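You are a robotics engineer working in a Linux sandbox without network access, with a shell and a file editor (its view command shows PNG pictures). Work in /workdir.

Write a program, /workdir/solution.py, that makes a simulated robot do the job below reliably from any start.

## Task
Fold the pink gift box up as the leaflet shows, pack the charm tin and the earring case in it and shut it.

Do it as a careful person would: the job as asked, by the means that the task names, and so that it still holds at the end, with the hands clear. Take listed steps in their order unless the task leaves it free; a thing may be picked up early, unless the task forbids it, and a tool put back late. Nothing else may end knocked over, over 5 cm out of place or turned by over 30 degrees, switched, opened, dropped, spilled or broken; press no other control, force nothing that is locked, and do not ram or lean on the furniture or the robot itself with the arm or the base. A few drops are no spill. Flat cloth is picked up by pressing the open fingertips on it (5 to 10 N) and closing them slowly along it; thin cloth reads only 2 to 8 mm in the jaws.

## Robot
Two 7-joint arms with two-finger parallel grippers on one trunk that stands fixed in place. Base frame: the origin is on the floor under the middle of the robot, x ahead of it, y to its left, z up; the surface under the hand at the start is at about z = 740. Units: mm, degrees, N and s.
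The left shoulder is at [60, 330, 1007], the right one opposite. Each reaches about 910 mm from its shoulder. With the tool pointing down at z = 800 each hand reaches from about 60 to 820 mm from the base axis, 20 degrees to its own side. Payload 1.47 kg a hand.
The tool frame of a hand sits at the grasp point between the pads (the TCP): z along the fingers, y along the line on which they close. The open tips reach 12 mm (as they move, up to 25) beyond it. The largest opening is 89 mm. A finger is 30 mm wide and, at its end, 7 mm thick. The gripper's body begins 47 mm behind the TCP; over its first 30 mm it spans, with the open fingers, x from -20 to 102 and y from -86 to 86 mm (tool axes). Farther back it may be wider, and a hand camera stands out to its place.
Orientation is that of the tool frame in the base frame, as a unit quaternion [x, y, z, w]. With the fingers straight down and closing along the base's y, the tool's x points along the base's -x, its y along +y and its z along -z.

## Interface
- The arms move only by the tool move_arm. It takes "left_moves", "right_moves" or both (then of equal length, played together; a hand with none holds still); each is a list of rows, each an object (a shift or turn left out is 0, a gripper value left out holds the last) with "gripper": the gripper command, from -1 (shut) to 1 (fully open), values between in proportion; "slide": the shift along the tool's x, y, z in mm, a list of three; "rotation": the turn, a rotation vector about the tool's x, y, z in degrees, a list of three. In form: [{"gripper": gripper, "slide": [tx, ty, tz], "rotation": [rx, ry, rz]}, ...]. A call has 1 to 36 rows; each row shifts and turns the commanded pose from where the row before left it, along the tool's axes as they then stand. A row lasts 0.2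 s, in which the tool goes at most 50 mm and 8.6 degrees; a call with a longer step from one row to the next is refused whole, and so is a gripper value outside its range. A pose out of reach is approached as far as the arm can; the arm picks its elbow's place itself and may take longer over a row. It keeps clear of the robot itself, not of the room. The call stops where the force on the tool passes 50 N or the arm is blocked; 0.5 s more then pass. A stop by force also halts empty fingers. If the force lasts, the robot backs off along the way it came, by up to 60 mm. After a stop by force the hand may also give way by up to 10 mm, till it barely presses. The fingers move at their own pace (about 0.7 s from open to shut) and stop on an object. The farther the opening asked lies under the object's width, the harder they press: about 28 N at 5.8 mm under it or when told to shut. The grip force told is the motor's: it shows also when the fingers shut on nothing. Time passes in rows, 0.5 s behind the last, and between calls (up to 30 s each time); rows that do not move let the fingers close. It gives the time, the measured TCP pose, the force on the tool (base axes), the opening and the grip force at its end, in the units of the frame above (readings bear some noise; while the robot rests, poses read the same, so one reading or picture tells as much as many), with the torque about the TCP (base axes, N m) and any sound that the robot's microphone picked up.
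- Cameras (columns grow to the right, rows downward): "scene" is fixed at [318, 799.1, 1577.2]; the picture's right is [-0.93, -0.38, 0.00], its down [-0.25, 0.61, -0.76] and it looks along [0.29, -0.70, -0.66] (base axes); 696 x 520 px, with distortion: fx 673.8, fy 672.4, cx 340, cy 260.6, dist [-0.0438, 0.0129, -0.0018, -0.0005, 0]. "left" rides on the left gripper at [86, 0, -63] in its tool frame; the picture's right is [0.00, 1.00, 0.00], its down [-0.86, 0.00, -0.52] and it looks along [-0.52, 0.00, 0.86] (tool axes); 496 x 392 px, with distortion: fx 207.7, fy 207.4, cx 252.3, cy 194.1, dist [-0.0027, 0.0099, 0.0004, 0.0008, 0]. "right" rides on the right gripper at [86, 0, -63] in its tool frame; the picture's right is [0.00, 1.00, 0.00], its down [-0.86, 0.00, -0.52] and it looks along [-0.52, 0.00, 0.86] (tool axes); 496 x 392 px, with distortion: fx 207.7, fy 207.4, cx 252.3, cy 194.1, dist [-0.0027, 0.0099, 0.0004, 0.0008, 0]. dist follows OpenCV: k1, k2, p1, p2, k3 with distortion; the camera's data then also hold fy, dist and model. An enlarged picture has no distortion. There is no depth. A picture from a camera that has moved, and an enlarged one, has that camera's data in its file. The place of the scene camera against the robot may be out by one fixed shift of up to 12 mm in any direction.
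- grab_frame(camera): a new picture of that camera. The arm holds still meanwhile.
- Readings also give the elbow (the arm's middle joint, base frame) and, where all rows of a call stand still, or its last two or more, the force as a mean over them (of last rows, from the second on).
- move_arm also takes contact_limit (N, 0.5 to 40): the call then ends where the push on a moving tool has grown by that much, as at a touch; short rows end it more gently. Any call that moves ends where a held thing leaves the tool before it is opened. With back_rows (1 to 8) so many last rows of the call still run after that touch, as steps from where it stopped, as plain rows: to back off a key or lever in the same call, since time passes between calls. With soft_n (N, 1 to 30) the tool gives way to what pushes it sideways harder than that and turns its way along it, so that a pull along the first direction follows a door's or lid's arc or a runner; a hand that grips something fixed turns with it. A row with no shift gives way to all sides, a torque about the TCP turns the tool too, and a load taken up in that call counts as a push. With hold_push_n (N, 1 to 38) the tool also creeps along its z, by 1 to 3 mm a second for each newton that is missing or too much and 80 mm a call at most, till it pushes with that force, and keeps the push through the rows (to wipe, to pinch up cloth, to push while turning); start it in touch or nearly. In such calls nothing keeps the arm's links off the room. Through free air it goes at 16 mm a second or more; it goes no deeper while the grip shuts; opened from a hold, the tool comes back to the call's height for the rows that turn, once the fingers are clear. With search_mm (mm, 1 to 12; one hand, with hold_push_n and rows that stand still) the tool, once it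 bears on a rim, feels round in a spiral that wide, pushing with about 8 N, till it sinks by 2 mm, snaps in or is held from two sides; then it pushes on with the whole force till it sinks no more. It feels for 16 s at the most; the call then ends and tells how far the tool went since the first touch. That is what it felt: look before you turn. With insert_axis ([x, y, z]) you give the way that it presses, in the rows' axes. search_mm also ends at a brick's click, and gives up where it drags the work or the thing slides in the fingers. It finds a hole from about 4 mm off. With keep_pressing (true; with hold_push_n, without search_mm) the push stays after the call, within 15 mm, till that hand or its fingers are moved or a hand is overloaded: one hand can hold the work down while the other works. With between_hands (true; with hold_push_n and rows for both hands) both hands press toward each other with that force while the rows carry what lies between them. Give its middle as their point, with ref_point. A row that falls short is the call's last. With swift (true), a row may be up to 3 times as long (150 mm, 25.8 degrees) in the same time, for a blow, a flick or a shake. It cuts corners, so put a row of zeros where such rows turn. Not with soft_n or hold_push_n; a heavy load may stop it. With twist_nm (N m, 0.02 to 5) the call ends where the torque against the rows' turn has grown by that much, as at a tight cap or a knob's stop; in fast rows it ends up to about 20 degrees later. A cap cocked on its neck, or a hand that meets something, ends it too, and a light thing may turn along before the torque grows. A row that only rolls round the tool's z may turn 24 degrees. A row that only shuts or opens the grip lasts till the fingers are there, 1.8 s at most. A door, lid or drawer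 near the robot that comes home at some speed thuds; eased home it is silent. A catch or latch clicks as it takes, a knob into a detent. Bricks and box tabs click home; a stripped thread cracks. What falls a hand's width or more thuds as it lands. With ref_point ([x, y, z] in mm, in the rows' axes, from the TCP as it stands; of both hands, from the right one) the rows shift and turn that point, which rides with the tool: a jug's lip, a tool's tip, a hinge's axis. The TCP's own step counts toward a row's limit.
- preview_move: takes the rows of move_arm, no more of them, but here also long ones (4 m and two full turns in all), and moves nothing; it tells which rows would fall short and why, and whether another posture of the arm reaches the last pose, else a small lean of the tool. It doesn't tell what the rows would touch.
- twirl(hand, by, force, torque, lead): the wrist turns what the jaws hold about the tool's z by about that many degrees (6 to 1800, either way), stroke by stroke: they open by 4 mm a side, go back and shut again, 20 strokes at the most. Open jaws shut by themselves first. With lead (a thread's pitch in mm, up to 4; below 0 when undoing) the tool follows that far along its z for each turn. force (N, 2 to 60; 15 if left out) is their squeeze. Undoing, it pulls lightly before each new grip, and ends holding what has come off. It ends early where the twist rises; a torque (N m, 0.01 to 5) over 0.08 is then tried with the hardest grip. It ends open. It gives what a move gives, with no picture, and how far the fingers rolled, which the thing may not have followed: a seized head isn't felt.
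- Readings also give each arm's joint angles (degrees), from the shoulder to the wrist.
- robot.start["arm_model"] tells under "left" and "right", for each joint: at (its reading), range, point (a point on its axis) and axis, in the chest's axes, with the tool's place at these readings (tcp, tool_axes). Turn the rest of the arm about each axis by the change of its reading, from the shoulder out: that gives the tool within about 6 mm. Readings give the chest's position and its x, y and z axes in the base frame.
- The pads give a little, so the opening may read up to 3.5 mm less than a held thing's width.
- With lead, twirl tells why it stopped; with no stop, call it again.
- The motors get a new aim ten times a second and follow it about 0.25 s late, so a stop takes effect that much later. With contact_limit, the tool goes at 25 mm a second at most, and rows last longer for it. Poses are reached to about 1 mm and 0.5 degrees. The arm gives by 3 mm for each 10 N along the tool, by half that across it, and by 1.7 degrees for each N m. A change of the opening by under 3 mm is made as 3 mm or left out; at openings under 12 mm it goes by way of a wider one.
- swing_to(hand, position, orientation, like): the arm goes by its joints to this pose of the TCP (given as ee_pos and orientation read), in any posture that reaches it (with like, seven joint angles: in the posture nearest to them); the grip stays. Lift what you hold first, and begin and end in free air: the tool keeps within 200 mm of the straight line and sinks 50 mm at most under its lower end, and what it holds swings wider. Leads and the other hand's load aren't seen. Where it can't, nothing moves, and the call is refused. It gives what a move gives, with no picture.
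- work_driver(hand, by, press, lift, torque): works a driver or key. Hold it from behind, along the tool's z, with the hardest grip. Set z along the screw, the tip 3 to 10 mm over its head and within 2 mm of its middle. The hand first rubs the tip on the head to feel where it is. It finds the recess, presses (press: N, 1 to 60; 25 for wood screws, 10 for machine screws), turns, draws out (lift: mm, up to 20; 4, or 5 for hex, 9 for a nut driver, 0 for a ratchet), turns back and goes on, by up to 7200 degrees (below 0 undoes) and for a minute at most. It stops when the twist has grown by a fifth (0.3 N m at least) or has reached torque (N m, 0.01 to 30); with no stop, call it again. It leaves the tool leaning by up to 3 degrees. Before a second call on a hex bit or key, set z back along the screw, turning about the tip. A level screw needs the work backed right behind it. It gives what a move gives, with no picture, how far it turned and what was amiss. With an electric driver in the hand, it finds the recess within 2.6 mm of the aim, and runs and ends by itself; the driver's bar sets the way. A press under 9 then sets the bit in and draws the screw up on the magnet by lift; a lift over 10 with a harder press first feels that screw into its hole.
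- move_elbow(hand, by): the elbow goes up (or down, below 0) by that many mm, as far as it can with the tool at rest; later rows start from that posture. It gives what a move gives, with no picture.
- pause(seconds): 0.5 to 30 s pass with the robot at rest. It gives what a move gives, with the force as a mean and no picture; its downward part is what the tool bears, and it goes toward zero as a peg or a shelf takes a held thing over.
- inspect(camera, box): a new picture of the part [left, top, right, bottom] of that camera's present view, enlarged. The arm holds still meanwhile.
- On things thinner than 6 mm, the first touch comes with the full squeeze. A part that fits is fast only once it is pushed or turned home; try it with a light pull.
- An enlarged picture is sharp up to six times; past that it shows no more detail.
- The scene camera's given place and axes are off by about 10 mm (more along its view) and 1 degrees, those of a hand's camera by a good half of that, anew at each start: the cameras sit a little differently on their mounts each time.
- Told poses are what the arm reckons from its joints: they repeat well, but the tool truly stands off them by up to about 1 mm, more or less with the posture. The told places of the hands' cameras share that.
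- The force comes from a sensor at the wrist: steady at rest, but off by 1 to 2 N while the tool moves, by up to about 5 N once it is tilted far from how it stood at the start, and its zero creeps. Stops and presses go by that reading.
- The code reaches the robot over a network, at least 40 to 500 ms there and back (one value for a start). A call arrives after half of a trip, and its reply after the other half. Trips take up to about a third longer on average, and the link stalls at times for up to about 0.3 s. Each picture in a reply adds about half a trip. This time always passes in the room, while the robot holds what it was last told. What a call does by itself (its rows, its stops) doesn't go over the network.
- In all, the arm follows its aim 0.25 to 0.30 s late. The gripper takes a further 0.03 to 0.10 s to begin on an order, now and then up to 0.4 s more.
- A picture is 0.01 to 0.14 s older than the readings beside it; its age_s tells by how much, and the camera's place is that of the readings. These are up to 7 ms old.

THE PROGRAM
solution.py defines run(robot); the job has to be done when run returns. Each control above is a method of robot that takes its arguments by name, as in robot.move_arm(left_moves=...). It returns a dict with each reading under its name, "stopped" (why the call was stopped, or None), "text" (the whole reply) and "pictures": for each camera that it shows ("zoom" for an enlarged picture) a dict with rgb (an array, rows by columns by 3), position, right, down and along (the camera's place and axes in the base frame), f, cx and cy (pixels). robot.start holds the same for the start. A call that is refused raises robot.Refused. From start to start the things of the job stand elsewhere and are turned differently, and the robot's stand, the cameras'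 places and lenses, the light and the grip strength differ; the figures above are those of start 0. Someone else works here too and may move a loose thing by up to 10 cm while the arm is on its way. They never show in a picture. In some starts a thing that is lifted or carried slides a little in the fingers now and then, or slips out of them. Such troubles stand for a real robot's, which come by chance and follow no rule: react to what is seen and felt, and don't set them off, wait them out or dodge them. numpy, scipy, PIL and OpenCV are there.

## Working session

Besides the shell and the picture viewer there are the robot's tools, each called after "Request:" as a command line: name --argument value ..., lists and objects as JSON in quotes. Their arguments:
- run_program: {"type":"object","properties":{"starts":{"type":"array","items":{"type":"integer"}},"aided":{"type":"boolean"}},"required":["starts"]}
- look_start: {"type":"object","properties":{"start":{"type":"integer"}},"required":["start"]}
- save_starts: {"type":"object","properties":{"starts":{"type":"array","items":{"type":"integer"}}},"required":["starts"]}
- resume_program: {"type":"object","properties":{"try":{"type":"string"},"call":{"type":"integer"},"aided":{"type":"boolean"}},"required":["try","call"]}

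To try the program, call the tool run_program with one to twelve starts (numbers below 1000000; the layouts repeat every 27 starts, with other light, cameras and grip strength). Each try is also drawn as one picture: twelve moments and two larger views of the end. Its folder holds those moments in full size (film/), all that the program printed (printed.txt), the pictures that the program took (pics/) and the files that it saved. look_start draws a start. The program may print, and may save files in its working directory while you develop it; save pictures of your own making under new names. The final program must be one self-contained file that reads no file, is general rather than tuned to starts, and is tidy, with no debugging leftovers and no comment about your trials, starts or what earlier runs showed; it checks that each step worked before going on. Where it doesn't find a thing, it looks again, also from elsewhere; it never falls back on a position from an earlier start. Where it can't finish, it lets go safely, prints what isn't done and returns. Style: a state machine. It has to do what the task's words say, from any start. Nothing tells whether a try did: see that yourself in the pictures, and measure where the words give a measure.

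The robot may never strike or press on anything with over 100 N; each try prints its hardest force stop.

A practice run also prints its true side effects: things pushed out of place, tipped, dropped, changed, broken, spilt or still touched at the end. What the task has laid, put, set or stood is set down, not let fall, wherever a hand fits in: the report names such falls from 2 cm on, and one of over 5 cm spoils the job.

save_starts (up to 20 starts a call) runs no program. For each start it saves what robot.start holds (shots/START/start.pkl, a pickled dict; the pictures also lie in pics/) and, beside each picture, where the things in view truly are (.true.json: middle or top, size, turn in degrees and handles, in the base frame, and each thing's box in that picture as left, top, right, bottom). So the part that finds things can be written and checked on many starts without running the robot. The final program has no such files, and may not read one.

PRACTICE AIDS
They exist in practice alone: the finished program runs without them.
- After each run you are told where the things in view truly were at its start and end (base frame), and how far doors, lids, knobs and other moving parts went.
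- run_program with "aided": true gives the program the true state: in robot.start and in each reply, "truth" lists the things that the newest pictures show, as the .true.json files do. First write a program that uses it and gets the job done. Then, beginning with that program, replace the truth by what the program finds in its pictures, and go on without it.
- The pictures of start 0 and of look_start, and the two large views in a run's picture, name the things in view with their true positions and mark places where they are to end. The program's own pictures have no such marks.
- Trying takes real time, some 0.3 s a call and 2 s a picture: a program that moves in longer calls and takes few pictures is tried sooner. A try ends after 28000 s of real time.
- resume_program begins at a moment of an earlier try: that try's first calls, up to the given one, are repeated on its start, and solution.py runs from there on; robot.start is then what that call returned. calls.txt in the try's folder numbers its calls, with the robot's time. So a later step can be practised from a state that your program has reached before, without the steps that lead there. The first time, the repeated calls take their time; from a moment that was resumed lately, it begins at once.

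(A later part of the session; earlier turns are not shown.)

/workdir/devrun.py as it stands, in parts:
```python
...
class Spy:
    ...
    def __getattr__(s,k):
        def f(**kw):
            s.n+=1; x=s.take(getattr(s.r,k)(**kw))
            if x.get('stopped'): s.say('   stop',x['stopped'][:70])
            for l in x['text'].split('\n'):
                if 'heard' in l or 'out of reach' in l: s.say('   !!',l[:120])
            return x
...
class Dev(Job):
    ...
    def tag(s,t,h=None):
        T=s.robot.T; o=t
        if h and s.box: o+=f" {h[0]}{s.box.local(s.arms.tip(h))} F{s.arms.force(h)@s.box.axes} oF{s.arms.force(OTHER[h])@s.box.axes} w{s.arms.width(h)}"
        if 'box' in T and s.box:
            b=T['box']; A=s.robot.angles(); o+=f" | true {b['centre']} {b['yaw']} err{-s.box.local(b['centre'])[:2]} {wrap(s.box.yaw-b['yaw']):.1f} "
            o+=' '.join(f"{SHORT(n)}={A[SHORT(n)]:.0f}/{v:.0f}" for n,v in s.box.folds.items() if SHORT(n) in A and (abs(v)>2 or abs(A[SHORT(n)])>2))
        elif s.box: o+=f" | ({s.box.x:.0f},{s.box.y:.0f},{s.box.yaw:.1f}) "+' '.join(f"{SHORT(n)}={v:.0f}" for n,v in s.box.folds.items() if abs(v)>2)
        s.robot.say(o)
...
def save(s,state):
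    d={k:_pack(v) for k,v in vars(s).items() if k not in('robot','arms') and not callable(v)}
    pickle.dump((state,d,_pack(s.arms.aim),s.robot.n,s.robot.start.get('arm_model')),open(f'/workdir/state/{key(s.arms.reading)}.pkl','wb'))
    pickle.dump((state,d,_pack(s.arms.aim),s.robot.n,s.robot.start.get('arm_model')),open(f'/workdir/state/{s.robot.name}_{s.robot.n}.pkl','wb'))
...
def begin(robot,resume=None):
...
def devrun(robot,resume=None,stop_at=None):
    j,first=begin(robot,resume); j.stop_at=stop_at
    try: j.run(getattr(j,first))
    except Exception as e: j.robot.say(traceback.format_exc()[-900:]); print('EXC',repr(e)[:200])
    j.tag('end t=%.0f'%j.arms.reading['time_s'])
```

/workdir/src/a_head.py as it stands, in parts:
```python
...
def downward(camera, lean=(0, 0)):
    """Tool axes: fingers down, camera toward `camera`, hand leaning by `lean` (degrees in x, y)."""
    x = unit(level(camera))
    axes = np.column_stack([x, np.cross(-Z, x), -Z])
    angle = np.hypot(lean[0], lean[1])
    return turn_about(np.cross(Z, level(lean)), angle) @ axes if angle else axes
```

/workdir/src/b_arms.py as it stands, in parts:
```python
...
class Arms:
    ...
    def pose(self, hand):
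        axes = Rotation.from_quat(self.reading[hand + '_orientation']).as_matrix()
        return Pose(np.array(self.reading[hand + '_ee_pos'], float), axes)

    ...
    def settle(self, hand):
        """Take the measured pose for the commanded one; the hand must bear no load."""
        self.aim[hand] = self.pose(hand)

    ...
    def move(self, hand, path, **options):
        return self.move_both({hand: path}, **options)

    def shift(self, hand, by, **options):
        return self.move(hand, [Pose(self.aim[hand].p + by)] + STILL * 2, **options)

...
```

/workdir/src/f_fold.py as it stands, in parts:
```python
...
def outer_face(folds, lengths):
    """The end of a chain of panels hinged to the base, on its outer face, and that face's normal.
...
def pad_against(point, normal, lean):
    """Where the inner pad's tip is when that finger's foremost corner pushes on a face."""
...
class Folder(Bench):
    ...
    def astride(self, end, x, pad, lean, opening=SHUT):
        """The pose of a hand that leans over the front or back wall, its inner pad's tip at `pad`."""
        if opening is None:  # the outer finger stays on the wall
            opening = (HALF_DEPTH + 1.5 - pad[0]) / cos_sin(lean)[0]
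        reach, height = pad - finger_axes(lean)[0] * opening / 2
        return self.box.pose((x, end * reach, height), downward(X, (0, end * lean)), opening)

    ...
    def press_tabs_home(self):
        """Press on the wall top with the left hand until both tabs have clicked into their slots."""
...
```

```bash
cd /workdir; ./lg 3
```

```text
110 press r[126.4  28.5 186.7] F[ 0.6 -0.1 -0.2] oF[-0.5 -3.8 19.5] w0.0 |  -91.0 err[-0.8 -0.3] -0.4 RS=70/70 RFE=81/80 RBE=91/90 LS=70/70 LFE=79/78 LBE=90/90
111 look 0.88 |  -91.0 err[-0.5 -0.1] -0.4 RS=70/70 RFE=81/80 RBE=91/90 LS=70/70 LFE=79/78 LBE=90/90
115 crease_front_wall r[  17.6 -158.1   30.1] F[ 0.5 -0.2 -0.5] oF[ 0.3 -2.2 18.6] w0.0 |  -91.0 err[-0.5 -1.1] -0.4 FW=42/0 RS=69/70 RFE=81/80 RBE=91/90 LS=68/70 LFE=79/78 LBE=90/90
117 bear_on_back_ears l[ 1.5 65.5 34.7] F[0.1 0.1 9.8] oF[ 0.5  0.1 -0.1] w78.8 |  -91.0 err[-0.5 -0.1] -0.4 FW=38/0 RS=92/70 RFE=88/80 RBE=89/90 LS=92/70 LFE=88/78 LBE=90/90
119    stop stopped in row 27 (left hand): the held thing left the tool; the comma
121 roll_inner_wall r[ 15.9 -59.6  20.3] F[3.7 2.9 5.3] oF[-2.6 -0.6  0.9] w20.8 |  -93.0 err[-0.6  0.9] 1.6 FW=89/0 WT=94/0 IW=67/0 RS=90/70 RFE=90/80 RBE=101/90 LS=90/70 LFE=90/78 LBE=116/90
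135 press_tabs_home l[-52.9 -59.9  97.5] F[ 0.5 -0.4  0.4] oF[-0.2 -1.7  5.2] w0.0 |  -90.0 err[6.3 5. ] -1.4 FW=89/0 WT=90/0 IW=72/0 RS=89/70 RFE=90/80 RBE=91/90 LS=89/70 LFE=90/78 LBE=90/90
140 look TROUBLE the box is not to be seen as it should be |  -91.0 err[ 4.1 14. ] -0.4 FW=52/90 WT=55/80 IW=42/100 RS=70/90 RFE=81/90 RBE=90/90 LS=70/90 LFE=79/90 LBE=90/90
140 roll_front_wall TROUBLE the box is not to be seen as it should be |  -91.0 err[ 4.1 14. ] -0.4 FW=52/90 WT=55/80 IW=42/100 RS=70/90 RFE=81/90 RBE=90/90 LS=70/90 LFE=79/90 LBE=90/90
140 Traceback (most recent call last):
  File "<string>", line 91, in devrun
  File "/workdir/src/h_job.py", line 239, in run
    state = state()
  File "<string>", line 35, in f
  File "/workdir/src/h_job.py", line 171, in roll_front_wall
    self.look(RIGHT)
    ~~~~~~~~~^^^^^^^
  File "<string>", line 35, in f
  File "/workdir/src/e_bench.py", line 69, in look
    raise Trouble('the box is not to be seen as it should be')
<run_path>.Trouble: the box is not to be seen as it should be

140 end t=351 |  -91.0 err[ 4.1 14. ] -0.4 FW=52/90 WT=55/80 IW=42/100 RS=70/90 RFE=81/90 RBE=90/90 LS=70/90 LFE=79/90 LBE=90/90
```

```bash
cd /workdir; cat > exp_roll.py <<'E'
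def clamp(j,final,zend,y=EAR_HINGE,lean=12):
    def at(height, opening): return j.box.pose((0, y, height), downward(Y, (0, lean)), opening)
    j.go(LEFT, at(OVER_WALLS, WIDE))
    steps=[(z,WIDE+(final-WIDE)*p) for z,p in ((59,0),(56,.28),(53,.55),(50,.8),(47,1),(41,1),(35,1),(zend,1))]
    j.arms.move(LEFT, [at(64, WIDE)] + [at(*step) for step in steps for _ in range(3)]+STILL*2, step=10); j.tag('clamp',LEFT)
def rollsteps(j,pics=()):
    a=j.arms; I=j.on_inner_wall
    def go(t,p):
        a.move(RIGHT,p+STILL*2); j.tag(t,RIGHT)
        if t in pics: j.robot.inspect(camera='left',box=[110,130,400,390]); j.robot.inspect(camera='right',box=[80,80,420,380])
    go('fw',[I((x,5,5)) for x in range(40,91,10)])
    go('wt35',[I((90,x,8)) for x in (15,25,35)])
    go('wt55',[I((90,x,8)) for x in (45,55)])
    go('open',[I((90,55,8),w) for w in np.linspace(4,52,9)])
    go('flat',[I((90,x,10),52) for x in (60,70,80)])
    for cs in ((10,20,30),(40,50),(60,68),(76,),(83,)):
        go(f'iw{cs[-1]}',[I((90,90,x),None,25*max(0,1-x/70)) for x in cs for _ in range(2)])
    go('pinch',[j.astride(FRONT, 15, np.array([58.4, 18]), 0, 9.4)._replace(opening=7)] * 3)
E
cat > solution.py <<'E'
exec(open('/workdir/devrun.py').read()); exec(open('/workdir/exp_roll.py').read())
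def run(robot):
    j,_=begin(robot,'001_107')
    for h in HANDS: j.arms.settle(h)
    clamp(j,75,29); rollsteps(j,('iw50','iw76'))
E
```

```text
(no output)
```

Request:
resume_program --try "runs/046_start21" --call 115 --aided true

```text
start 21: the program ran to its end; ended at 323 s after 17 calls; force stops 0; side effects: set box front is still touched; set box inner is still touched; set box right back ear is still touched; set box left back ear is still touched; picture: runs/047_start21/film.png
truly, at the start (base frame, mm): pink gift box middle [529.0, 27.0, 741.0], turned -97.0 degrees; charm tin middle [531.0, 275.0, 748.0], turned 51.0 degrees; pink gift box inside top [531.0, 27.0, 743.0], turned -97.0 degrees; earring case middle [484.0, -339.0, 748.0], turned -147.0 degrees; pink gift box left front ear middle [451.0, 144.0, 741.0], turned to -0.0 degrees (shut 90.0, open 0.0); pink gift box right front ear middle [424.0, -68.0, 741.0], turned to -0.0 degrees (shut 90.0, open 0.0); pink gift box left side middle [543.0, 133.0, 741.0], turned to -0.0 degrees (shut 90.0, open 0.0); pink gift box wall top middle [409.0, 42.0, 741.0], turned to -0.0 degrees (shut 90.0, open 0.0); pink gift box right side middle [516.0, -80.0, 741.0], turned to -0.0 degrees (shut 90.0, open 0.0); pink gift box front wall middle [438.0, 38.0, 741.0], turned to -0.0 degrees (shut 90.0, open 0.0); pink gift box inner wall middle [381.0, 45.0, 741.0], turned to -0.0 degrees (shut 90.0, open 0.0); pink gift box right back ear middle [607.0, -91.0, 741.0], turned to 0.0 degrees (shut 90.0, open 0.0); pink gift box left back ear middle [634.0, 121.0, 741.0], turned to 0.0 degrees (shut 90.0, open 0.0); pink gift box back wall middle [621.0, 15.0, 741.0], turned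 to -0.0 degrees (shut 90.0, open 0.0); pink gift box right lid wing middle [698.0, -91.0, 741.0], turned to 0.0 degrees (shut 90.0, open 0.0); pink gift box left lid wing middle [722.0, 99.0, 741.0], turned to 0.0 degrees (shut 90.0, open 0.0)
truly, at the end (base frame, mm): pink gift box middle [441.0, 2.0, 741.0], turned -92.0 degrees; charm tin middle [551.0, 379.0, 748.0], turned 51.0 degrees; pink gift box inside top [442.0, 2.0, 743.0], turned -92.0 degrees; pink gift box wall top middle [377.0, 4.0, 792.0], turned to 96.2 degrees (shut 90.0, open 0.0); pink gift box inner wall middle [389.0, 3.0, 768.0], turned to 63.8 degrees (shut 90.0, open 0.0); pink gift box front wall middle [374.0, 4.0, 767.0], turned to 88.8 degrees (shut 90.0, open 0.0); pink gift box right front ear middle [376.0, -48.0, 766.0], turned to 89.6 degrees (shut 90.0, open 0.0); pink gift box back wall middle [533.0, -1.0, 741.0], turned to 0.1 degrees (shut 90.0, open 0.0); pink gift box left back ear middle [506.0, 52.0, 766.0], turned to 89.4 degrees (shut 90.0, open 0.0); pink gift box right back ear middle [502.0, -52.0, 766.0], turned to 91.0 degrees (shut 90.0, open 0.0); pink gift box left front ear middle [379.0, 55.0, 766.0], turned to 89.6 degrees (shut 90.0, open 0.0); pink gift box right side middle [438.0, -79.0, 767.0], turned to 91.5 degrees (shut 90.0, open 0.0); pink gift box left side middle [443.0, 83.0, 767.0], turned to 91.5 degrees (shut 90.0, open 0.0); pink gift box lid middle [620.0, -4.0, 742.0], turned to -0.1 degrees (shut 90.0, open 0.0); pink gift box left lid wing middle [626.0, 92.0, 742.0], turned to 0.0 degrees (shut 90.0, open 0.0); pink gift box right lid wing middle [620.0, -100.0, 742.0], turned to 0.0 degrees (shut 90.0, open 0.0)
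truly, parts that move: pink gift box left front ear turns from 90 (shut) to 0 (open) degrees: -0 at the start, -0 to 90.1 on the way, 89.6 at the end; pink gift box right front ear turns from 90 (shut) to 0 (open) degrees: -0 at the start, -0 to 90.1 on the way, 89.6 at the end; pink gift box left side turns from 90 (shut) to 0 (open) degrees: -0 at the start, -0 to 92 on the way, 91.5 at the end; pink gift box wall top turns from 90 (shut) to 0 (open) degrees: -0 at the start, -0 to 97.9 on the way, 96.2 at the end; pink gift box right side turns from 90 (shut) to 0 (open) degrees: -0 at the start, -0 to 92 on the way, 91.5 at the end; pink gift box front wall turns from 90 (shut) to 0 (open) degrees: -0 at the start, -0 to 90.5 on the way, 88.8 at the end; pink gift box inner wall turns from 90 (shut) to 0 (open) degrees: -0 at the start, -0 to 63.8 on the way, 63.8 at the end; pink gift box right back ear turns from 90 (shut) to 0 (open) degrees: 0 at the start, 0 to 96.5 on the way, 91 at the end
log 004
```

```bash
cd /workdir; ./lg 4 | sed 's#/[0-9]*##g'
```

```text
109 clamp l[-0.5 62.  25.5] F[0.1 0.1 9.4] oF[ 0.2  0.1 -0.2] w80.3 |  -91.0 err[-0.8 -0.3] -0.4 FW=38 RS=92 RFE=88 RBE=90 LS=92 LFE=88 LBE=88
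110 fw r[ 14.9 -68.2  84.2] F[ 0.2 -1.  -0.1] oF[0.4 0.5 7.7] w0.0 |  -91.0 err[-0.8 -0.3] -0.4 FW=88 WT=6 IW=5 BW=3 RS=92 RFE=90 RBE=92 LS=92 LFE=90 LBE=90
111 wt35 r[ 14.3 -45.9  83.2] F[ 1.7 -4.9  2.2] oF[0.4 1.  7.3] w0.0 |  -91.0 err[-0.7 -1.3] -0.4 FW=90 WT=29 IW=12 BW=5 RS=92 RFE=90 RBE=94 LS=92 LFE=90 LBE=92
112 wt55 r[ 14.7 -34.   72.4] F[ 1.6 -2.7  1.8] oF[-0.1  0.2  7.3] w0.0 |  -91.0 err[-0.6 -6.3] -0.4 FW=90 WT=46 IW=11 RS=92 RFE=90 RBE=96 LS=92 LFE=90 LBE=94
113 open r[ 14.9 -56.7  61.8] F[ 0.4 -0.3  2.6] oF[-0.3 -0.2  7.5] w52.5 |  -91.0 err[-0.6 -6.3] -0.4 FW=90 WT=48 IW=10 RS=92 RFE=90 RBE=96 LS=92 LFE=90 LBE=94
114 flat r[ 14.6 -49.5  45.2] F[ 0.6 -1.5  4.5] oF[-0.2 -0.2  7.4] w52.5 |  -91.0 err[-0.6 -6.3] -0.4 FW=90 WT=69 IW=20 RS=92 RFE=90 RBE=96 LS=92 LFE=90 LBE=94
115 iw30 r[ 14.8 -47.1  32.2] F[0.1 0.5 3.1] oF[-0.1 -0.2  7.9] w40.8 |  -91.0 err[-0.6 -6.3] -0.4 FW=90 WT=78 IW=45 RS=92 RFE=90 RBE=96 LS=92 LFE=90 LBE=94
116 iw50 r[ 14.7 -50.2  25.8] F[0.3 2.6 2.1] oF[-0.1 -0.4  7.7] w32.5 |  -91.0 err[-0.6 -5.3] -0.4 FW=88 WT=96 IW=46 RS=92 RFE=90 RBE=96 LS=92 LFE=90 LBE=94
119 iw68 r[ 14.3 -55.1  22.1] F[0.4 3.4 2.1] oF[ 0.  -0.7  7.6] w23.1 |  -91.0 err[-0.7 -4.3] -0.4 FW=89 WT=98 IW=61 RS=92 RFE=90 RBE=95 LS=92 LFE=90 LBE=93
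120 iw76 r[ 14.1 -55.8  21.8] F[0.2 4.4 4.6] oF[ 0.3 -0.7  7.3] w20.8 |  -91.0 err[-0.7 -2.3] -0.4 FW=89 WT=98 IW=62 RS=92 RFE=90 RBE=94 LS=92 LFE=90 LBE=92
123 iw83 r[ 13.5 -57.2  21.5] F[0.5 5.1 6.4] oF[ 0.3 -0.8  7.2] w20.3 |  -92.0 err[ 0.3 -1.2] 0.6 FW=89 WT=96 IW=63 RS=92 RFE=90 RBE=92 LS=92 LFE=90 LBE=91
124 pinch r[ 13.4 -59.   21.4] F[0.5 5.1 6.5] oF[ 0.3 -0.7  7.1] w20.3 |  -92.0 err[ 0.2 -0.2] 0.6 FW=89 WT=96 IW=64 RS=92 RFE=90 RBE=91 LS=92 LFE=90 LBE=89
```

```bash
cd /workdir; for r in 018 019 020 021 022 023 024 025; do d=$(ls -d runs/${r}_*); echo == $d; grep -E "^ *(90|top|open|flat|in |shut|free|press|tab|clamp|[0-9]+ (90|top|open|flat|in |shut))" $d/printed.txt | cut -c1-210 | tail -14; done; sed -n 100,124p steps.py
```

```text
== runs/018_start21
2 90 r[ 14.1 -69.7 85.1] F[ 0.9 -1.3 -0.3] oF[ 1.1 -0.5 16.7] box(0,0,1) y-90 FW=89 IW=6 LBE=80 LFE=89 LS=68 RBE=79 RFE=89 RS=67 WT=6
== runs/019_start21
1 90 r[ 15.2 -68.8 84.6] F[-0.5 -0.9 -0.5] oF[-1.9 1.7 9. ] box(0,0,4) y-90 BW=2 FW=90 IW=3 LBE=80 LFE=90 LS=92 RBE=78 RFE=90 RS=92 WT=4
2 top r[ 15.4 -46.3 83.1] F[ 0.8 -5.1 1.6] oF[-0.8 2.8 7.6] box(0,0,7) y-90 BW=5 FW=91 IW=12 LBE=81 LFE=90 LS=91 RBE=80 RFE=90 RS=91 WT=30
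3 top r[ 14.9 -33.7 73.2] F[ 0.4 -3.1 2. ] oF[-1.4 -0.2 8.4] box(1,-0,4) y-90 BW=2 FW=90 IW=10 LBE=81 LFE=90 LS=92 RBE=80 RFE=90 RS=92 WT=53
4 open r[ 15.1 -56.6 62.4] F[ 0.1 -0.1 1.9] oF[-0.8 0.2 8. ] box(1,-0,1) y-90 FW=90 IW=10 LBE=80 LFE=90 LS=92 RBE=79 RFE=90 RS=92 WT=52
6 flat r[ 15.1 -49.6 45.9] F[ 0.4 -1.7 3.6] oF[-0.6 0.3 7.8] box(1,-0,1) y-90 FW=90 IW=20 LBE=80 LFE=90 LS=92 RBE=79 RFE=90 RS=92 WT=69
8 in 40.3 r[ 14.9 -47.9 33.5] F[ 0.6 -0.6 3.9] oF[-0.7 0.4 8.2] box(1,-0,1) y-90 FW=90 IW=47 LBE=80 LFE=90 LS=92 RBE=79 RFE=90 RS=92 WT=71
10 in 27.6 r[ 15.3 -53.4 23. ] F[0.7 1.6 1.5] oF[-0.4 0.6 7.9] box(0,2,1) y-90 FW=87 IW=80 LBE=82 LFE=90 LS=91 RBE=80 RFE=90 RS=91 WT=70
12 in 12.7 r[ 15.2 -59.9 19. ] F[0.2 1. 2.7] oF[-0.  0.5 4.8] box(0,2,1) y-90 FW=89 IW=104 LBE=81 LFE=90 LS=90 RBE=79 RFE=90 RS=90 WT=71
14 shut 9.1 r[ 15.1 -62.3 18.9] F[0.2 2.6 1.4] oF[-0.  0.3 5.1] box(0,1,1) y-90 FW=90 IW=111 LBE=80 LFE=90 LS=90 RBE=78 RFE=90 RS=90 WT=69
16 open r[ 15.6 -62.8 18.3] F[0.6 1.9 0.7] oF[0. 0.3 5. ] box(0,1,1) y-90 FW=89 IW=98 LBE=80 LFE=90 LS=90 RBE=78 RFE=90 RS=90 WT=65
== runs/020_start21
8 open r[ 14.2 -63.4 14.5] F[0.3 0.7 0.8] oF[-0.1 0.7 5.2] box(1,-1,1) y-90 FW=88 IW=100 LBE=78 LFE=90 LS=90 RBE=77 RFE=90 RS=90 WT=63
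9 open r[ 14.2 -63.3 17.9] F[0.3 0.3 0.5] oF[-0.1 0.7 5.2] box(1,-1,1) y-90 FW=86 IW=89 LBE=78 LFE=89 LS=90 RBE=76 RFE=89 RS=90 WT=56
== runs/021_start21
13 open r[ 15.2 -63.8 18.1] F[0.3 0.7 0.8] oF[ 0.2 -0.1 0.1] box(-0,-10,1) y-90 FW=88 IW=91 LBE=79 LS=87 RBE=77 RFE=89 RS=87 WT=60
14 open r[ 15.3 -63.7 22.1] F[0.3 0.6 0.3] oF[ 0.2 -0.1 0.1] box(-0,-10,1) y-90 FW=87 IW=81 LBE=79 LS=86 RBE=77 RFE=89 RS=86 WT=53
== runs/022_start21
12 open r[ 15.2 -64.2 17.8] F[ 0.1 -0.1 -0.5] oF[ 0.2 -0.2 0.1] box(-0,-1,2) y-90 FW=90 IW=99 LS=89 RS=89 WT=80
13 open r[ 15.3 -64.2 21.5] F[ 0.2 -0.1 -0.5] oF[ 0.2 -0.3 0.1] box(-0,-1,2) y-90 FW=90 IW=99 LS=89 RS=89 WT=80
== runs/023_start21
== runs/024_start21
== runs/025_start21
        R=ori(Y); e=ext(88.7)
        s.go(h,[s.P((0,30,100),R,1,e),s.P((0,30,10),R,1,e)])
        s.go(h,[s.P((0,30,T-11),R,1,e)],step=3); s.say('press',h)
        s.o=np.array([c[0],c[1],740.]); s.B=rz(yaw)
        s.go(h,[s.P((0,30,T-11),R,1,e)],step=8,turn=4); s.say('slid',h)
        s.go(h,[s.P((0,30,100),R,1,e)]); s.find()
    def squeeze_sides(s,x=81.45):
        w={h:[s.rise(h,90),s.P((SG[h]*145,0,90),ori(SG[h]*X),-1),s.P((SG[h]*145,0,28),ori(SG[h]*X)),s.P((SG[h]*(x+1.35+16),0,28),ori(SG[h]*X))]+STILL for h in SG}
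        s.b.move(**w,step=15); s.say('sides','right')
        s.b.move(**{h:[s.P((SG[h]*135,0,28),ori(SG[h]*X)),s.P((SG[h]*135,0,100),ori(SG[h]*X))] for h in SG},step=20); s.say('free')
    def finger(s,h,x,pad,lean,w):
        """pose with the +y finger's pad tip at pad=(y,z)"""
        c,sn=cs(lean); R=ori(SG[h]*X,(0,-lean))
        return s.P((x,pad[0]-c*w/2,pad[1]-sn*w/2),R,gcmd(w) if w>0 else -1,ext(w))
    def raise_front(s,h,x=15,lam=25):
        E=chain(0,0,0,49.6)[0]; p0=on_face(E,lam,(13.3,27))
        s.go(h,[s.rise(h,100),s.finger(h,x,(p0[0]-25,100),lam,0),s.finger(h,x,(p0[0]-25,p0[1]-6),lam,0),s.finger(h,x,(p0[0],p0[1]-6),lam,0)])
        s.go(h,[s.finger(h,x,on_face(chain(a,a/12,a/12,49.6)[0],lam,(13.3,27-a/11)),lam,0) for a in np.arange(0,56,5)]+
          [s.finger(h,x,on_corner(*chain(a,5,5,35),lam),lam,0) for a in np.arange(60,91,5)]+STILL); s.say('90',h)
        s.go(h,[s.finger(h,x,on_corner(*chain(a,0,0,35),lam),lam,0) for a in (80,70,60,50,40,30)]+STILL); s.say('back',h)
    def clamp(s,h,lean=12,w1=58,z1=43):
        R=ori(Y,(0,lean)); Q=lambda z,w: s.P((0,71,z),R,gcmd(w),ext(w))
        s.go(h,[s.rise(h,110),s.P((-40,20,110),ori(-X,(-15,0))),Q(110,88.7),Q(64,88.7)]); s.say('over',h)
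        for z,w in((59,88.7),(56,80),(53,72),(50,64),(47,w1),(z1,w1),(z1-3,w1)):
            s.go(h,[Q(z,w)]*2+STILL*2); s.say(f'clamp {s.b.last[h+"_width"]}',h)
```

```bash
cd /workdir; cat > mont.py <<'E'
import sys
from PIL import Image
out,cols,*fs=sys.argv[1:]; cols=int(cols); ims=[Image.open(f).convert('RGB') for f in fs]
w=max(i.width for i in ims);h=max(i.height for i in ims)
c=Image.new('RGB',(w*cols,h*((len(ims)+cols-1)//cols)))
for k,i in enumerate(ims): c.paste(i,(k%cols*w,k//cols*h))
if c.width>1600: c=c.resize((1600,c.height*1600//c.width))
c.save('my/'+out+'.png')
E
python3 mont.py roll1 2 runs/047_start21/pics/*zoom.png
```

```text
(no output)
```

View /workdir/my/roll1.png

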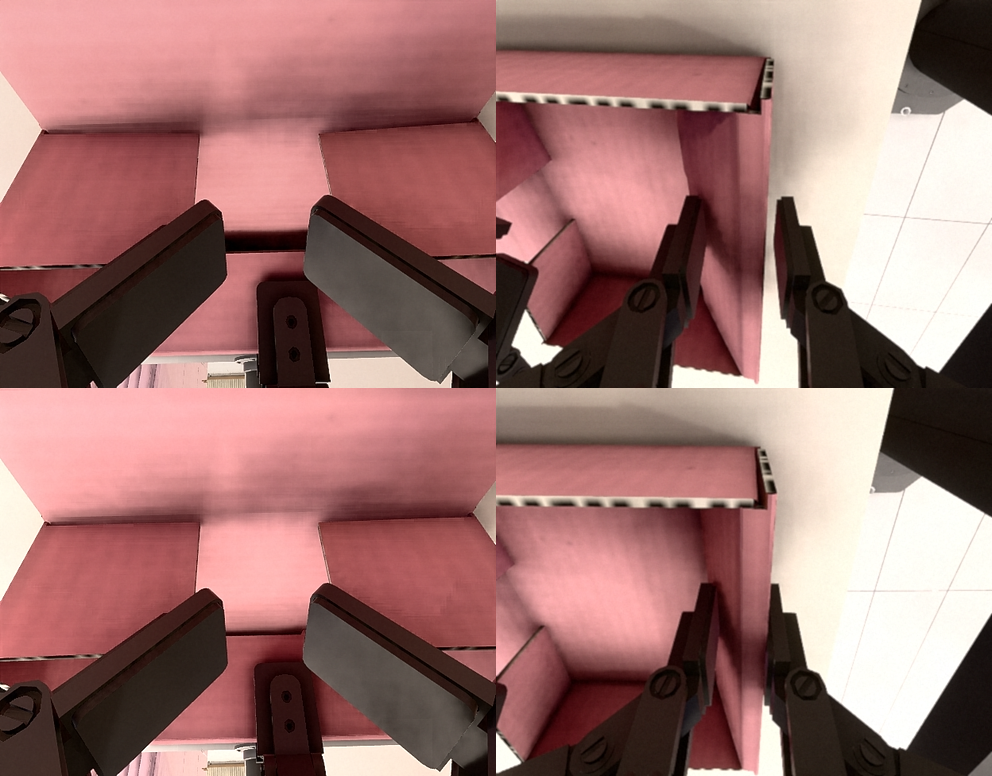

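```bash
cd /workdir; cat >> exp_roll.py <<'E'
def fresh(j):
    for h in HANDS: j.arms.settle(h)
    j.arms.shift(LEFT,Z*40); j.arms.settle(LEFT)
def roll2(j,pics=()):
    a=j.arms
    def I(folds,r,opening=SHUT,lean=25):
        return j.astride(FRONT,15,pad_against(*outer_face(folds,(WALL,WALL_TOP,r)),lean),lean,opening)
    def go(t,p):
        a.move(RIGHT,p+STILL*2); j.tag(t,RIGHT)
        if t in pics: j.robot.inspect(camera='right',box=[80,80,420,380])
    go('fw',[I((x,5,5),44) for x in range(40,91,10)])
    go('wt35',[I((90,x,8),r) for x,r in ((10,43),(20,42),(30,41))])
    go('wt55',[I((90,x,8),r) for x,r in ((40,40),(50,39))])
    go('open',[I((90,50,8),39+5*p,4+52*p) for p in np.linspace(0,1,9)])
    go('flat',[I((90,x,c),r,56) for x,c,r in ((58,10,44),(65,14,43.5),(70,20,43))])
    for cs in (((35,41,18),(50,39,12)),((65,37,8),),((80,34.5,5),),((92,32.5,4),),((102,31,3),)):
        go(f'iw{cs[-1][0]}',[I((90,70,c),r,None,l) for c,r,l in cs for _ in range(3)])
    go('pinch',[j.astride(FRONT, 15, np.array([58.4, 25]), 2, 9.4)._replace(opening=7)] * 3)
E
cat > solution.py <<'E'
exec(open('/workdir/devrun.py').read()); exec(open('/workdir/exp_roll.py').read())
def run(robot):
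    j,_=begin(robot,'001_107'); fresh(j)
    clamp(j,70,30); roll2(j); print(j.press_tabs_home()); j.tag('r',RIGHT)
E
```

```text
(no output)
```

Request:
resume_program --try "runs/046_start21" --call 115 --aided true

```text
start 21: the program ran to its end; ended at 345 s after 29 calls; force stops 0; side effects: set box front is still touched; set box inner is still touched; picture: runs/048_start21/film.png
truly, at the start (base frame, mm): pink gift box middle [529.0, 27.0, 741.0], turned -97.0 degrees; charm tin middle [531.0, 275.0, 748.0], turned 51.0 degrees; pink gift box inside top [531.0, 27.0, 743.0], turned -97.0 degrees; earring case middle [484.0, -339.0, 748.0], turned -147.0 degrees; pink gift box left front ear middle [451.0, 144.0, 741.0], turned to -0.0 degrees (shut 90.0, open 0.0); pink gift box right front ear middle [424.0, -68.0, 741.0], turned to -0.0 degrees (shut 90.0, open 0.0); pink gift box left side middle [543.0, 133.0, 741.0], turned to -0.0 degrees (shut 90.0, open 0.0); pink gift box wall top middle [409.0, 42.0, 741.0], turned to -0.0 degrees (shut 90.0, open 0.0); pink gift box right side middle [516.0, -80.0, 741.0], turned to -0.0 degrees (shut 90.0, open 0.0); pink gift box front wall middle [438.0, 38.0, 741.0], turned to -0.0 degrees (shut 90.0, open 0.0); pink gift box inner wall middle [381.0, 45.0, 741.0], turned to -0.0 degrees (shut 90.0, open 0.0); pink gift box right back ear middle [607.0, -91.0, 741.0], turned to 0.0 degrees (shut 90.0, open 0.0); pink gift box left back ear middle [634.0, 121.0, 741.0], turned to 0.0 degrees (shut 90.0, open 0.0); pink gift box back wall middle [621.0, 15.0, 741.0], turned to -0.0 degrees (shut 90.0, open 0.0); pink gift box right lid wing middle [698.0, -91.0, 741.0],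 turned to 0.0 degrees (shut 90.0, open 0.0); pink gift box left lid wing middle [722.0, 99.0, 741.0], turned to 0.0 degrees (shut 90.0, open 0.0)
truly, at the end (base frame, mm): pink gift box middle [437.0, 2.0, 742.0], turned -91.0 degrees; charm tin middle [551.0, 379.0, 748.0], turned 51.0 degrees; pink gift box inside top [439.0, 2.0, 743.0], turned -91.0 degrees; pink gift box wall top middle [373.0, 3.0, 792.0], turned to 96.7 degrees (shut 90.0, open 0.0); pink gift box inner wall middle [386.0, 3.0, 768.0], turned to 63.1 degrees (shut 90.0, open 0.0); pink gift box front wall middle [370.0, 4.0, 767.0], turned to 88.8 degrees (shut 90.0, open 0.0); pink gift box right front ear middle [373.0, -48.0, 766.0], turned to 89.6 degrees (shut 90.0, open 0.0); pink gift box left front ear middle [375.0, 55.0, 767.0], turned to 89.6 degrees (shut 90.0, open 0.0); pink gift box right side middle [436.0, -79.0, 767.0], turned to 91.3 degrees (shut 90.0, open 0.0); pink gift box left side middle [439.0, 83.0, 767.0], turned to 91.2 degrees (shut 90.0, open 0.0); pink gift box right back ear middle [499.0, -51.0, 766.0], turned to 90.8 degrees (shut 90.0, open 0.0); pink gift box left back ear middle [502.0, 53.0, 767.0], turned to 89.9 degrees (shut 90.0, open 0.0); pink gift box back wall middle [530.0, 1.0, 742.0], turned to -0.0 degrees (shut 90.0, open 0.0); pink gift box lid middle [617.0, -1.0, 742.0], turned to -0.0 degrees (shut 90.0, open 0.0); pink gift box right lid wing middle [618.0, -97.0, 742.0], turned to 0.0 degrees (shut 90.0, open 0.0); pink gift box left lid wing middle [621.0, 95.0, 742.0], turned to 0.0 degrees (shut 90.0, open 0.0)
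truly, parts that move: pink gift box left front ear turns from 90 (shut) to 0 (open) degrees: -0 at the start, -0 to 90.1 on the way, 89.6 at the end; pink gift box right front ear turns from 90 (shut) to 0 (open) degrees: -0 at the start, -0 to 90.1 on the way, 89.6 at the end; pink gift box left side turns from 90 (shut) to 0 (open) degrees: -0 at the start, -0 to 92 on the way, 91.2 at the end; pink gift box wall top turns from 90 (shut) to 0 (open) degrees: -0 at the start, -0 to 97.8 on the way, 96.7 at the end; pink gift box right side turns from 90 (shut) to 0 (open) degrees: -0 at the start, -0 to 91.9 on the way, 91.3 at the end; pink gift box front wall turns from 90 (shut) to 0 (open) degrees: -0 at the start, -0 to 90.5 on the way, 88.8 at the end; pink gift box inner wall turns from 90 (shut) to 0 (open) degrees: -0 at the start, -0 to 63.1 on the way, 63.1 at the end; pink gift box right back ear turns from 90 (shut) to 0 (open) degrees: 0 at the start, 0 to 110.9 on the way, 90.8 at the end
log 005
0
```

```bash
cd /workdir; ./lg 5 | sed 's#/[0-9]*##g'
```

```text
110 clamp l[ 0.3 63.6 34.3] F[-0.1  0.1  6.5] oF[ 0.4  0.  -0.4] w72.0 |  -91.0 err[-0.8 -0.3] -0.4 FW=39 RS=92 RFE=88 RBE=91 LS=92 LFE=88 LBE=91
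111 fw r[ 15.  -67.2  93.2] F[ 0.6 -0.9 -0.2] oF[0.2 0.4 5.3] w0.0 |  -91.0 err[-0.8 -0.3] -0.4 FW=90 WT=4 IW=4 BW=2 RS=92 RFE=90 RBE=92 LS=92 LFE=90 LBE=92
112 wt35 r[ 14.4 -44.7  89. ] F[ 0.9 -3.3  1.5] oF[0.  0.5 5.4] w0.0 |  -91.0 err[-0.8 -0.3] -0.4 FW=90 WT=22 IW=13 BW=4 RS=92 RFE=90 RBE=94 LS=92 LFE=90 LBE=93
113 wt55 r[ 14.5 -32.9  77.1] F[ 1.8 -2.7  1.8] oF[-0.2 -0.2  5.9] w0.0 |  -91.0 err[ -0.5 -11.2] -0.4 FW=90 WT=36 IW=12 RS=92 RFE=90 RBE=104 LS=92 LFE=90 LBE=104
114 open r[ 14.6 -53.9  68.2] F[ 0.9 -1.7  2.6] oF[-0.4 -0.5  7.3] w56.7 |  -91.0 err[ -0.4 -16.2] -0.4 FW=90 WT=34 IW=10 RS=92 RFE=90 RBE=110 LS=92 LFE=90 LBE=110
115 flat r[ 14.3 -43.1  45.9] F[ 0.6 -1.6  4.6] oF[-0.3 -0.7  7.3] w56.7 |  -91.0 err[ -0.4 -16.2] -0.4 FW=90 WT=69 IW=17 RS=92 RFE=90 RBE=111 LS=92 LFE=90 LBE=110
116 iw50 r[ 14.4 -45.2  32.8] F[-0.3  1.7  2.8] oF[-0.1 -0.6  7.5] w43.7 |  -91.0 err[ -0.4 -16.2] -0.4 FW=88 WT=88 IW=41 RS=92 RFE=90 RBE=111 LS=92 LFE=90 LBE=110
117 iw65 r[ 14.5 -47.7  28.7] F[0.  3.9 3. ] oF[-0.  -0.8  7.4] w36.9 |  -91.0 err[ -0.4 -15.2] -0.4 FW=88 WT=92 IW=54 RS=92 RFE=90 RBE=110 LS=92 LFE=90 LBE=110
118 iw80 r[ 13.9 -51.8  26.2] F[-0.6  4.4  2.6] oF[ 0.3 -1.1  6.8] w28.1 |  -91.0 err[ -0.5 -12.2] -0.4 FW=89 WT=98 IW=61 RS=92 RFE=90 RBE=107 LS=92 LFE=90 LBE=107
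119 iw92 r[ 13.8 -55.1  25.3] F[-1.   4.9  3.4] oF[ 0.6 -1.   6.2] w20.0 |  -92.0 err[-0.6 -5.3] 0.6 FW=89 WT=98 IW=62 RS=92 RFE=90 RBE=100 LS=92 LFE=90 LBE=100
120 iw102 r[ 13.9 -58.5  25.6] F[-0.3  3.5  3. ] oF[ 0.6 -0.8  5.9] w18.7 |  -92.0 err[-0.8 -0.3] 0.6 FW=89 WT=98 IW=62 RS=92 RFE=90 RBE=94 LS=92 LFE=90 LBE=96
121 pinch r[ 14.3 -59.7  25.8] F[-0.8  4.4  2.5] oF[ 0.7 -0.7  5.8] w18.7 |  -92.0 err[-0.8  0.7] 0.6 FW=89 WT=97 IW=62 RS=92 RFE=90 RBE=93 LS=92 LFE=90 LBE=94
136 press_tabs_home l[-49.4 -62.2 100.5] F[ 0.4 -0.5  0.3] oF[0.2 0.6 2.8] w0.0 |  -91.0 err[0.1 3.8] -0.4 FW=89 WT=97 IW=63 RS=91 RFE=90 RBE=91 LS=91 LFE=90 LBE=90
136 r r[ 14.3 -62.2  24.4] F[0.2 0.6 2.8] oF[ 0.4 -0.5  0.3] w19.2 |  -91.0 err[0.1 3.8] -0.4 FW=89 WT=97 IW=63 RS=91 RFE=90 RBE=91 LS=91 LFE=90 LBE=90
```

```bash
cd /workdir; cat >> exp_roll.py <<'E'
def roll3(j,pics=()):
    a=j.arms
    def I(folds,r,opening=SHUT,lean=25):
        return j.astride(FRONT,15,pad_against(*outer_face(folds,(WALL,WALL_TOP,r)),lean),lean,opening)
    def go(t,p):
        a.move(RIGHT,p+STILL*2); j.tag(t,RIGHT)
        if t in pics: j.robot.inspect(camera='right',box=[80,80,420,380])
    go('fw',[I((x,4,4),r) for x,r in ((35,46),(45,46),(55,46),(65,46),(75,45),(83,44),(90,42))])
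    go('wt35',[I((90,x,8),r) for x,r in ((8,39.5),(18,37),(30,34))])
    go('wt55',[I((90,x,10),r) for x,r in ((40,31.5),(52,29),(62,27))])
    go('open',[I((90,45,6),27),I((90,25,4),29)]+[I((90,25,4),29+17*p,4+52*p) for p in np.linspace(0,1,6)])
    go('flat',[I((90,x,c),r,56) for x,c,r in ((35,6,46),(48,8,45),(58,10,44),(65,14,43),(70,20,42))])
    for cs in (((35,40,18),(50,38,12)),((65,36,8),),((80,34,5),),((92,32,4),),((102,30.5,3),)):
        go(f'iw{cs[-1][0]}',[I((90,70,c),r,None,l) for c,r,l in cs for _ in range(3)])
    go('pinch',[j.astride(FRONT, 15, np.array([58.4, 25]), 2, 9.4)._replace(opening=7)] * 3)
E
cat > solution.py <<'E'
exec(open('/workdir/devrun.py').read()); exec(open('/workdir/exp_roll.py').read())
def run(robot):
    j,_=begin(robot,'001_107'); fresh(j)
    clamp(j,75,29); roll3(j); print(j.press_tabs_home()); j.tag('r',RIGHT)
E
```

```text
(no output)
```

Request:
resume_program --try "runs/046_start21" --call 115 --aided true

```text
start 21: the program ran to its end; ended at 348 s after 31 calls; force stops 0; side effects: set box front is still touched; set box inner is still touched; picture: runs/049_start21/film.png
truly, at the start (base frame, mm): pink gift box middle [529.0, 27.0, 741.0], turned -97.0 degrees; charm tin middle [531.0, 275.0, 748.0], turned 51.0 degrees; pink gift box inside top [531.0, 27.0, 743.0], turned -97.0 degrees; earring case middle [484.0, -339.0, 748.0], turned -147.0 degrees; pink gift box left front ear middle [451.0, 144.0, 741.0], turned to -0.0 degrees (shut 90.0, open 0.0); pink gift box right front ear middle [424.0, -68.0, 741.0], turned to -0.0 degrees (shut 90.0, open 0.0); pink gift box left side middle [543.0, 133.0, 741.0], turned to -0.0 degrees (shut 90.0, open 0.0); pink gift box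 wall top middle [409.0, 42.0, 741.0], turned to -0.0 degrees (shut 90.0, open 0.0); pink gift box right side middle [516.0, -80.0, 741.0], turned to -0.0 degrees (shut 90.0, open 0.0); pink gift box front wall middle [438.0, 38.0, 741.0], turned to -0.0 degrees (shut 90.0, open 0.0); pink gift box inner wall middle [381.0, 45.0, 741.0], turned to -0.0 degrees (shut 90.0, open 0.0); pink gift box right back ear middle [607.0, -91.0, 741.0], turned to 0.0 degrees (shut 90.0, open 0.0); pink gift box left back ear middle [634.0, 121.0, 741.0], turned to 0.0 degrees (shut 90.0, open 0.0); pink gift box back wall middle [621.0, 15.0, 741.0], turned to -0.0 degrees (shut 90.0, open 0.0); pink gift box right lid wing middle [698.0, -91.0, 741.0], turned to 0.0 degrees (shut 90.0, open 0.0); pink gift box left lid wing middle [722.0, 99.0, 741.0], turned to 0.0 degrees (shut 90.0, open 0.0)
truly, at the end (base frame, mm): pink gift box middle [437.0, 2.0, 743.0], turned -91.0 degrees; charm tin middle [551.0, 379.0, 748.0], turned 51.0 degrees; pink gift box inside top [439.0, 2.0, 744.0], turned -91.0 degrees; pink gift box wall top middle [373.0, 2.0, 794.0], turned to 92.7 degrees (shut 90.0, open 0.0); pink gift box inner wall middle [385.0, 2.0, 770.0], turned to 68.6 degrees (shut 90.0, open 0.0); pink gift box front wall middle [370.0, 3.0, 768.0], turned to 88.8 degrees (shut 90.0, open 0.0); pink gift box right front ear middle [373.0, -50.0, 768.0], turned to 89.5 degrees (shut 90.0, open 0.0); pink gift box left front ear middle [375.0, 55.0, 769.0], turned to 89.5 degrees (shut 90.0, open 0.0); pink gift box right side middle [436.0, -80.0, 767.0], turned to 89.7 degrees (shut 90.0, open 0.0); pink gift box left side middle [439.0, 83.0, 770.0], turned to 89.7 degrees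 (shut 90.0, open 0.0); pink gift box right back ear middle [501.0, -53.0, 768.0], turned to 86.1 degrees (shut 90.0, open 0.0); pink gift box left back ear middle [505.0, 53.0, 769.0], turned to 83.5 degrees (shut 90.0, open 0.0); pink gift box back wall middle [529.0, 0.0, 743.0], turned to 0.1 degrees (shut 90.0, open 0.0); pink gift box lid middle [616.0, -1.0, 743.0], turned to 0.0 degrees (shut 90.0, open 0.0); pink gift box right lid wing middle [618.0, -97.0, 742.0], turned to 0.3 degrees (shut 90.0, open 0.0); pink gift box left lid wing middle [621.0, 94.0, 745.0], turned to 0.0 degrees (shut 90.0, open 0.0)
truly, parts that move: pink gift box left front ear turns from 90 (shut) to 0 (open) degrees: -0 at the start, -0 to 90 on the way, 89.5 at the end; pink gift box right front ear turns from 90 (shut) to 0 (open) degrees: -0 at the start, -0 to 90 on the way, 89.5 at the end; pink gift box left side turns from 90 (shut) to 0 (open) degrees: -0 at the start, -0 to 92 on the way, 89.7 at the end; pink gift box wall top turns from 90 (shut) to 0 (open) degrees: -0 at the start, -0 to 96.5 on the way, 92.7 at the end; pink gift box right side turns from 90 (shut) to 0 (open) degrees: -0 at the start, -0 to 92 on the way, 89.7 at the end; pink gift box front wall turns from 90 (shut) to 0 (open) degrees: -0 at the start, -0 to 90.5 on the way, 88.8 at the end; pink gift box inner wall turns from 90 (shut) to 0 (open) degrees: -0 at the start, -0 to 68.6 on the way, 68.6 at the end; pink gift box right back ear turns from 90 (shut) to 0 (open) degrees: 0 at the start, 0 to 92 on the way, 86.1 at the end
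log 006
0
```

```bash
cd /workdir; ./lg 6 | sed 's#/[0-9]*##g'
```

```text
110 clamp l[ 0.3 65.  35.1] F[0.1 0.1 9. ] oF[ 0.4  0.3 -0.4] w77.5 |  -91.0 err[-0.8 -0.3] -0.4 FW=39 RS=92 RFE=88 RBE=89 LS=92 LFE=88 LBE=87
111 fw r[ 14.6 -69.3  90.6] F[ 0.2 -1.1 -0.2] oF[0.5 0.4 8.6] w0.0 |  -91.0 err[-0.8 -0.3] -0.4 FW=88 WT=7 IW=6 RS=92 RFE=90 RBE=90 LS=92 LFE=90 LBE=88
112 wt35 r[ 14.9 -49.3  83.2] F[ 1.5 -3.1  2. ] oF[ 0.2 -0.4  8.6] w0.0 |  -91.0 err[-0.8 -0.3] -0.4 FW=90 WT=22 IW=13 RS=92 RFE=90 RBE=90 LS=92 LFE=90 LBE=88
113 wt55 r[ 14.6 -35.5  66.3] F[0.5 0.5 4.8] oF[ 0.2 -0.3  8.5] w0.0 |  -91.0 err[ 0.2 -0.2] -0.4 FW=90 WT=57 IW=12 RS=92 RFE=90 RBE=90 LS=92 LFE=90 LBE=88
114 open r[ 14.7 -73.6  83.4] F[ 0.9 -0.9  0.1] oF[-0.1 -0.5  8.4] w56.4 |  -91.0 err[ 0.2 -0.2] -0.4 FW=85 WT=35 IW=3 RS=92 RFE=90 RBE=90 LS=92 LFE=90 LBE=88
115 flat r[ 14.1 -44.1  45. ] F[ 1.  -1.6  2.9] oF[ 0.1 -0.1  8.1] w56.7 |  -91.0 err[ 0.2 -0.2] -0.4 FW=90 WT=69 IW=20 RS=92 RFE=90 RBE=90 LS=92 LFE=90 LBE=88
116    stop stopped in row 7 (right hand): the held thing left the tool; the comma
117 iw50 r[ 14.2 -47.3  33.4] F[-0.3  0.4  2. ] oF[0.  0.  4.9] w41.6 |  -91.0 err[ 0.3 -2.2] -0.4 FW=88 WT=77 IW=43 RS=90 RFE=90 RBE=91 LS=90 LFE=90 LBE=89
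118 iw65 r[ 14.4 -50.3  28.6] F[-0.3  1.1  2.4] oF[ 0.1 -0.2  5. ] w34.3 |  -91.0 err[ 0.3 -2.2] -0.4 FW=87 WT=86 IW=48 RS=90 RFE=89 RBE=91 LS=90 LFE=89 LBE=89
119 iw80 r[ 14.7 -54.4  24.9] F[-0.6  1.4  2.4] oF[ 0.1 -0.1  5.1] w24.7 |  -91.0 err[ 0.3 -2.2] -0.4 FW=88 WT=90 IW=60 RS=90 RFE=90 RBE=91 LS=90 LFE=90 LBE=89
120    stop stopped in row 5 (right hand): the held thing left the tool; the comma
121 iw92 r[ 14.7 -58.6  23.6] F[ 0.1  0.5 -0.7] oF[0.2 0.3 3.1] w20.3 |  -91.0 err[-0.8  0.7] -0.4 FW=89 WT=96 IW=61 RS=90 RFE=90 RBE=89 LS=90 LFE=90 LBE=86
122 iw102 r[ 14.9 -60.9  24.5] F[ 0.7  1.6 -0.5] oF[0.2 0.  3.6] w19.2 |  -91.0 err[-0.8  1.7] -0.4 FW=89 WT=96 IW=64 RS=90 RFE=90 RBE=87 LS=90 LFE=90 LBE=85
123 pinch r[ 15.3 -62.2  25. ] F[0.1 1.9 0.4] oF[ 0.2 -0.   3.9] w19.2 |  -91.0 err[-0.9  3.7] -0.4 FW=89 WT=96 IW=64 RS=90 RFE=90 RBE=86 LS=90 LFE=90 LBE=83
138 press_tabs_home l[-48.2 -60.2 106.2] F[ 0.1 -0.3 -0.1] oF[ 0.3 -0.1 -0.6] w0.0 |  -91.0 err[0.1 3.8] -0.4 FW=89 WT=93 IW=69 RS=90 RFE=90 RBE=86 LS=90 LFE=90 LBE=84
138 r r[ 15.3 -62.4  24.9] F[ 0.3 -0.1 -0.6] oF[ 0.1 -0.3 -0.1] w18.7 |  -91.0 err[0.1 3.8] -0.4 FW=89 WT=93 IW=69 RS=90 RFE=90 RBE=86 LS=90 LFE=90 LBE=84
```

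```bash
cd /workdir; grep -h -i "left the tool" -r runs/049_start21/*.txt runs/04[0-8]*/*.txt | head -3 | cut -c1-600; head -c 700 runs/049_start21/calls.txt; tail -3 runs/049_start21/calls.txt | cut -c1-300
sed -i "s/x\['stopped'\]\[:70\]/x['stopped'][:330]/" devrun.py
cat >> exp_roll.py <<'E'
def roll4(j,pics=(),R=45,x2=45):
    a=j.arms
    def I(folds,r,opening=SHUT,lean=25,x=15):
        return j.astride(FRONT,x,pad_against(*outer_face(folds,(WALL,WALL_TOP,r)),lean),lean,opening)
    def go(t,p):
        a.move(RIGHT,p+STILL*2); j.tag(t,RIGHT)
        if t in pics: j.robot.inspect(camera='right',box=[80,80,420,380])
    go('fw',[I((x,4,4),r) for x,r in ((35,46),(45,46),(55,46),(65,46),(75,45),(83,44),(90,42))])
    go('wt55',[I((90,x,8),r) for x,r in ((8,39.5),(18,37),(30,34),(40,32),(52,30))])
    go('open',[I((90,35,6),30),I((90,20,3),31)]+[I((90,20,3),31+15*p,4+54*p,x=15+(x2-15)*p) for p in np.linspace(0,1,6)])
    go('flat',[I((90,x,c),r,58,x=x2) for x,c,r in ((35,6,47),(48,8,46),(58,10,45),(65,14,R),(70,20,R))])
    for cs in (((35,R,20),(50,R,16)),((65,R,12),),((80,R,8),),((92,R-1,5),),((102,R-2,3),)):
        go(f'iw{cs[-1][0]}',[I((90,70,c),r,None,l,x2) for c,r,l in cs for _ in range(3)])
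    go('pinch',[j.astride(FRONT, x2, np.array([58.4, 58-R]), 0, 9.4)._replace(opening=7)] * 3)
E
cat > solution.py <<'E'
exec(open('/workdir/devrun.py').read()); exec(open('/workdir/exp_roll.py').read())
def run(robot):
    j,_=begin(robot,'001_107'); fresh(j)
    clamp(j,75,29); roll4(j,('iw80',)); print(j.press_tabs_home()); j.tag('r',RIGHT)
E
```

```text
1 3.7 s swing_to
2 7.2 s swing_to
3 7.3 s grab_frame
4 7.4 s grab_frame
5 7.6 s grab_frame
6 10.8 s move_arm
7 10.9 s grab_frame
8 14.6 s move_arm
9 14.7 s grab_frame
10 20.7 s move_arm
11 20.8 s grab_frame
12 24.5 s move_arm
13 27.7 s move_arm
14 27.8 s grab_frame
15 31.4 s move_arm
16 31.5 s grab_frame
17 37.6 s move_arm
18 37.6 s grab_frame
19 41.3 s move_arm
20 45.2 s move_arm
21 45.2 s grab_frame
22 46.4 s move_arm
23 48.1 s move_arm
24 49.8 s move_arm
25 50.8 s move_arm
26 52.6 s move_arm
27 53.4 s move_arm
28 55.4 s move_arm
29 56.8 s move_arm
30 58.2 s move_arm
31 60.6 s move_arm
32 63.4 s move_arm
33 66.0 s move_arm
34 66.1 s grab_frame
35 69.8 s move_arm
36 73.4 s move_arm
37 76.8 144 345.7 s move_arm
145 346.9 s move_arm
146 347.9 s move_arm
```

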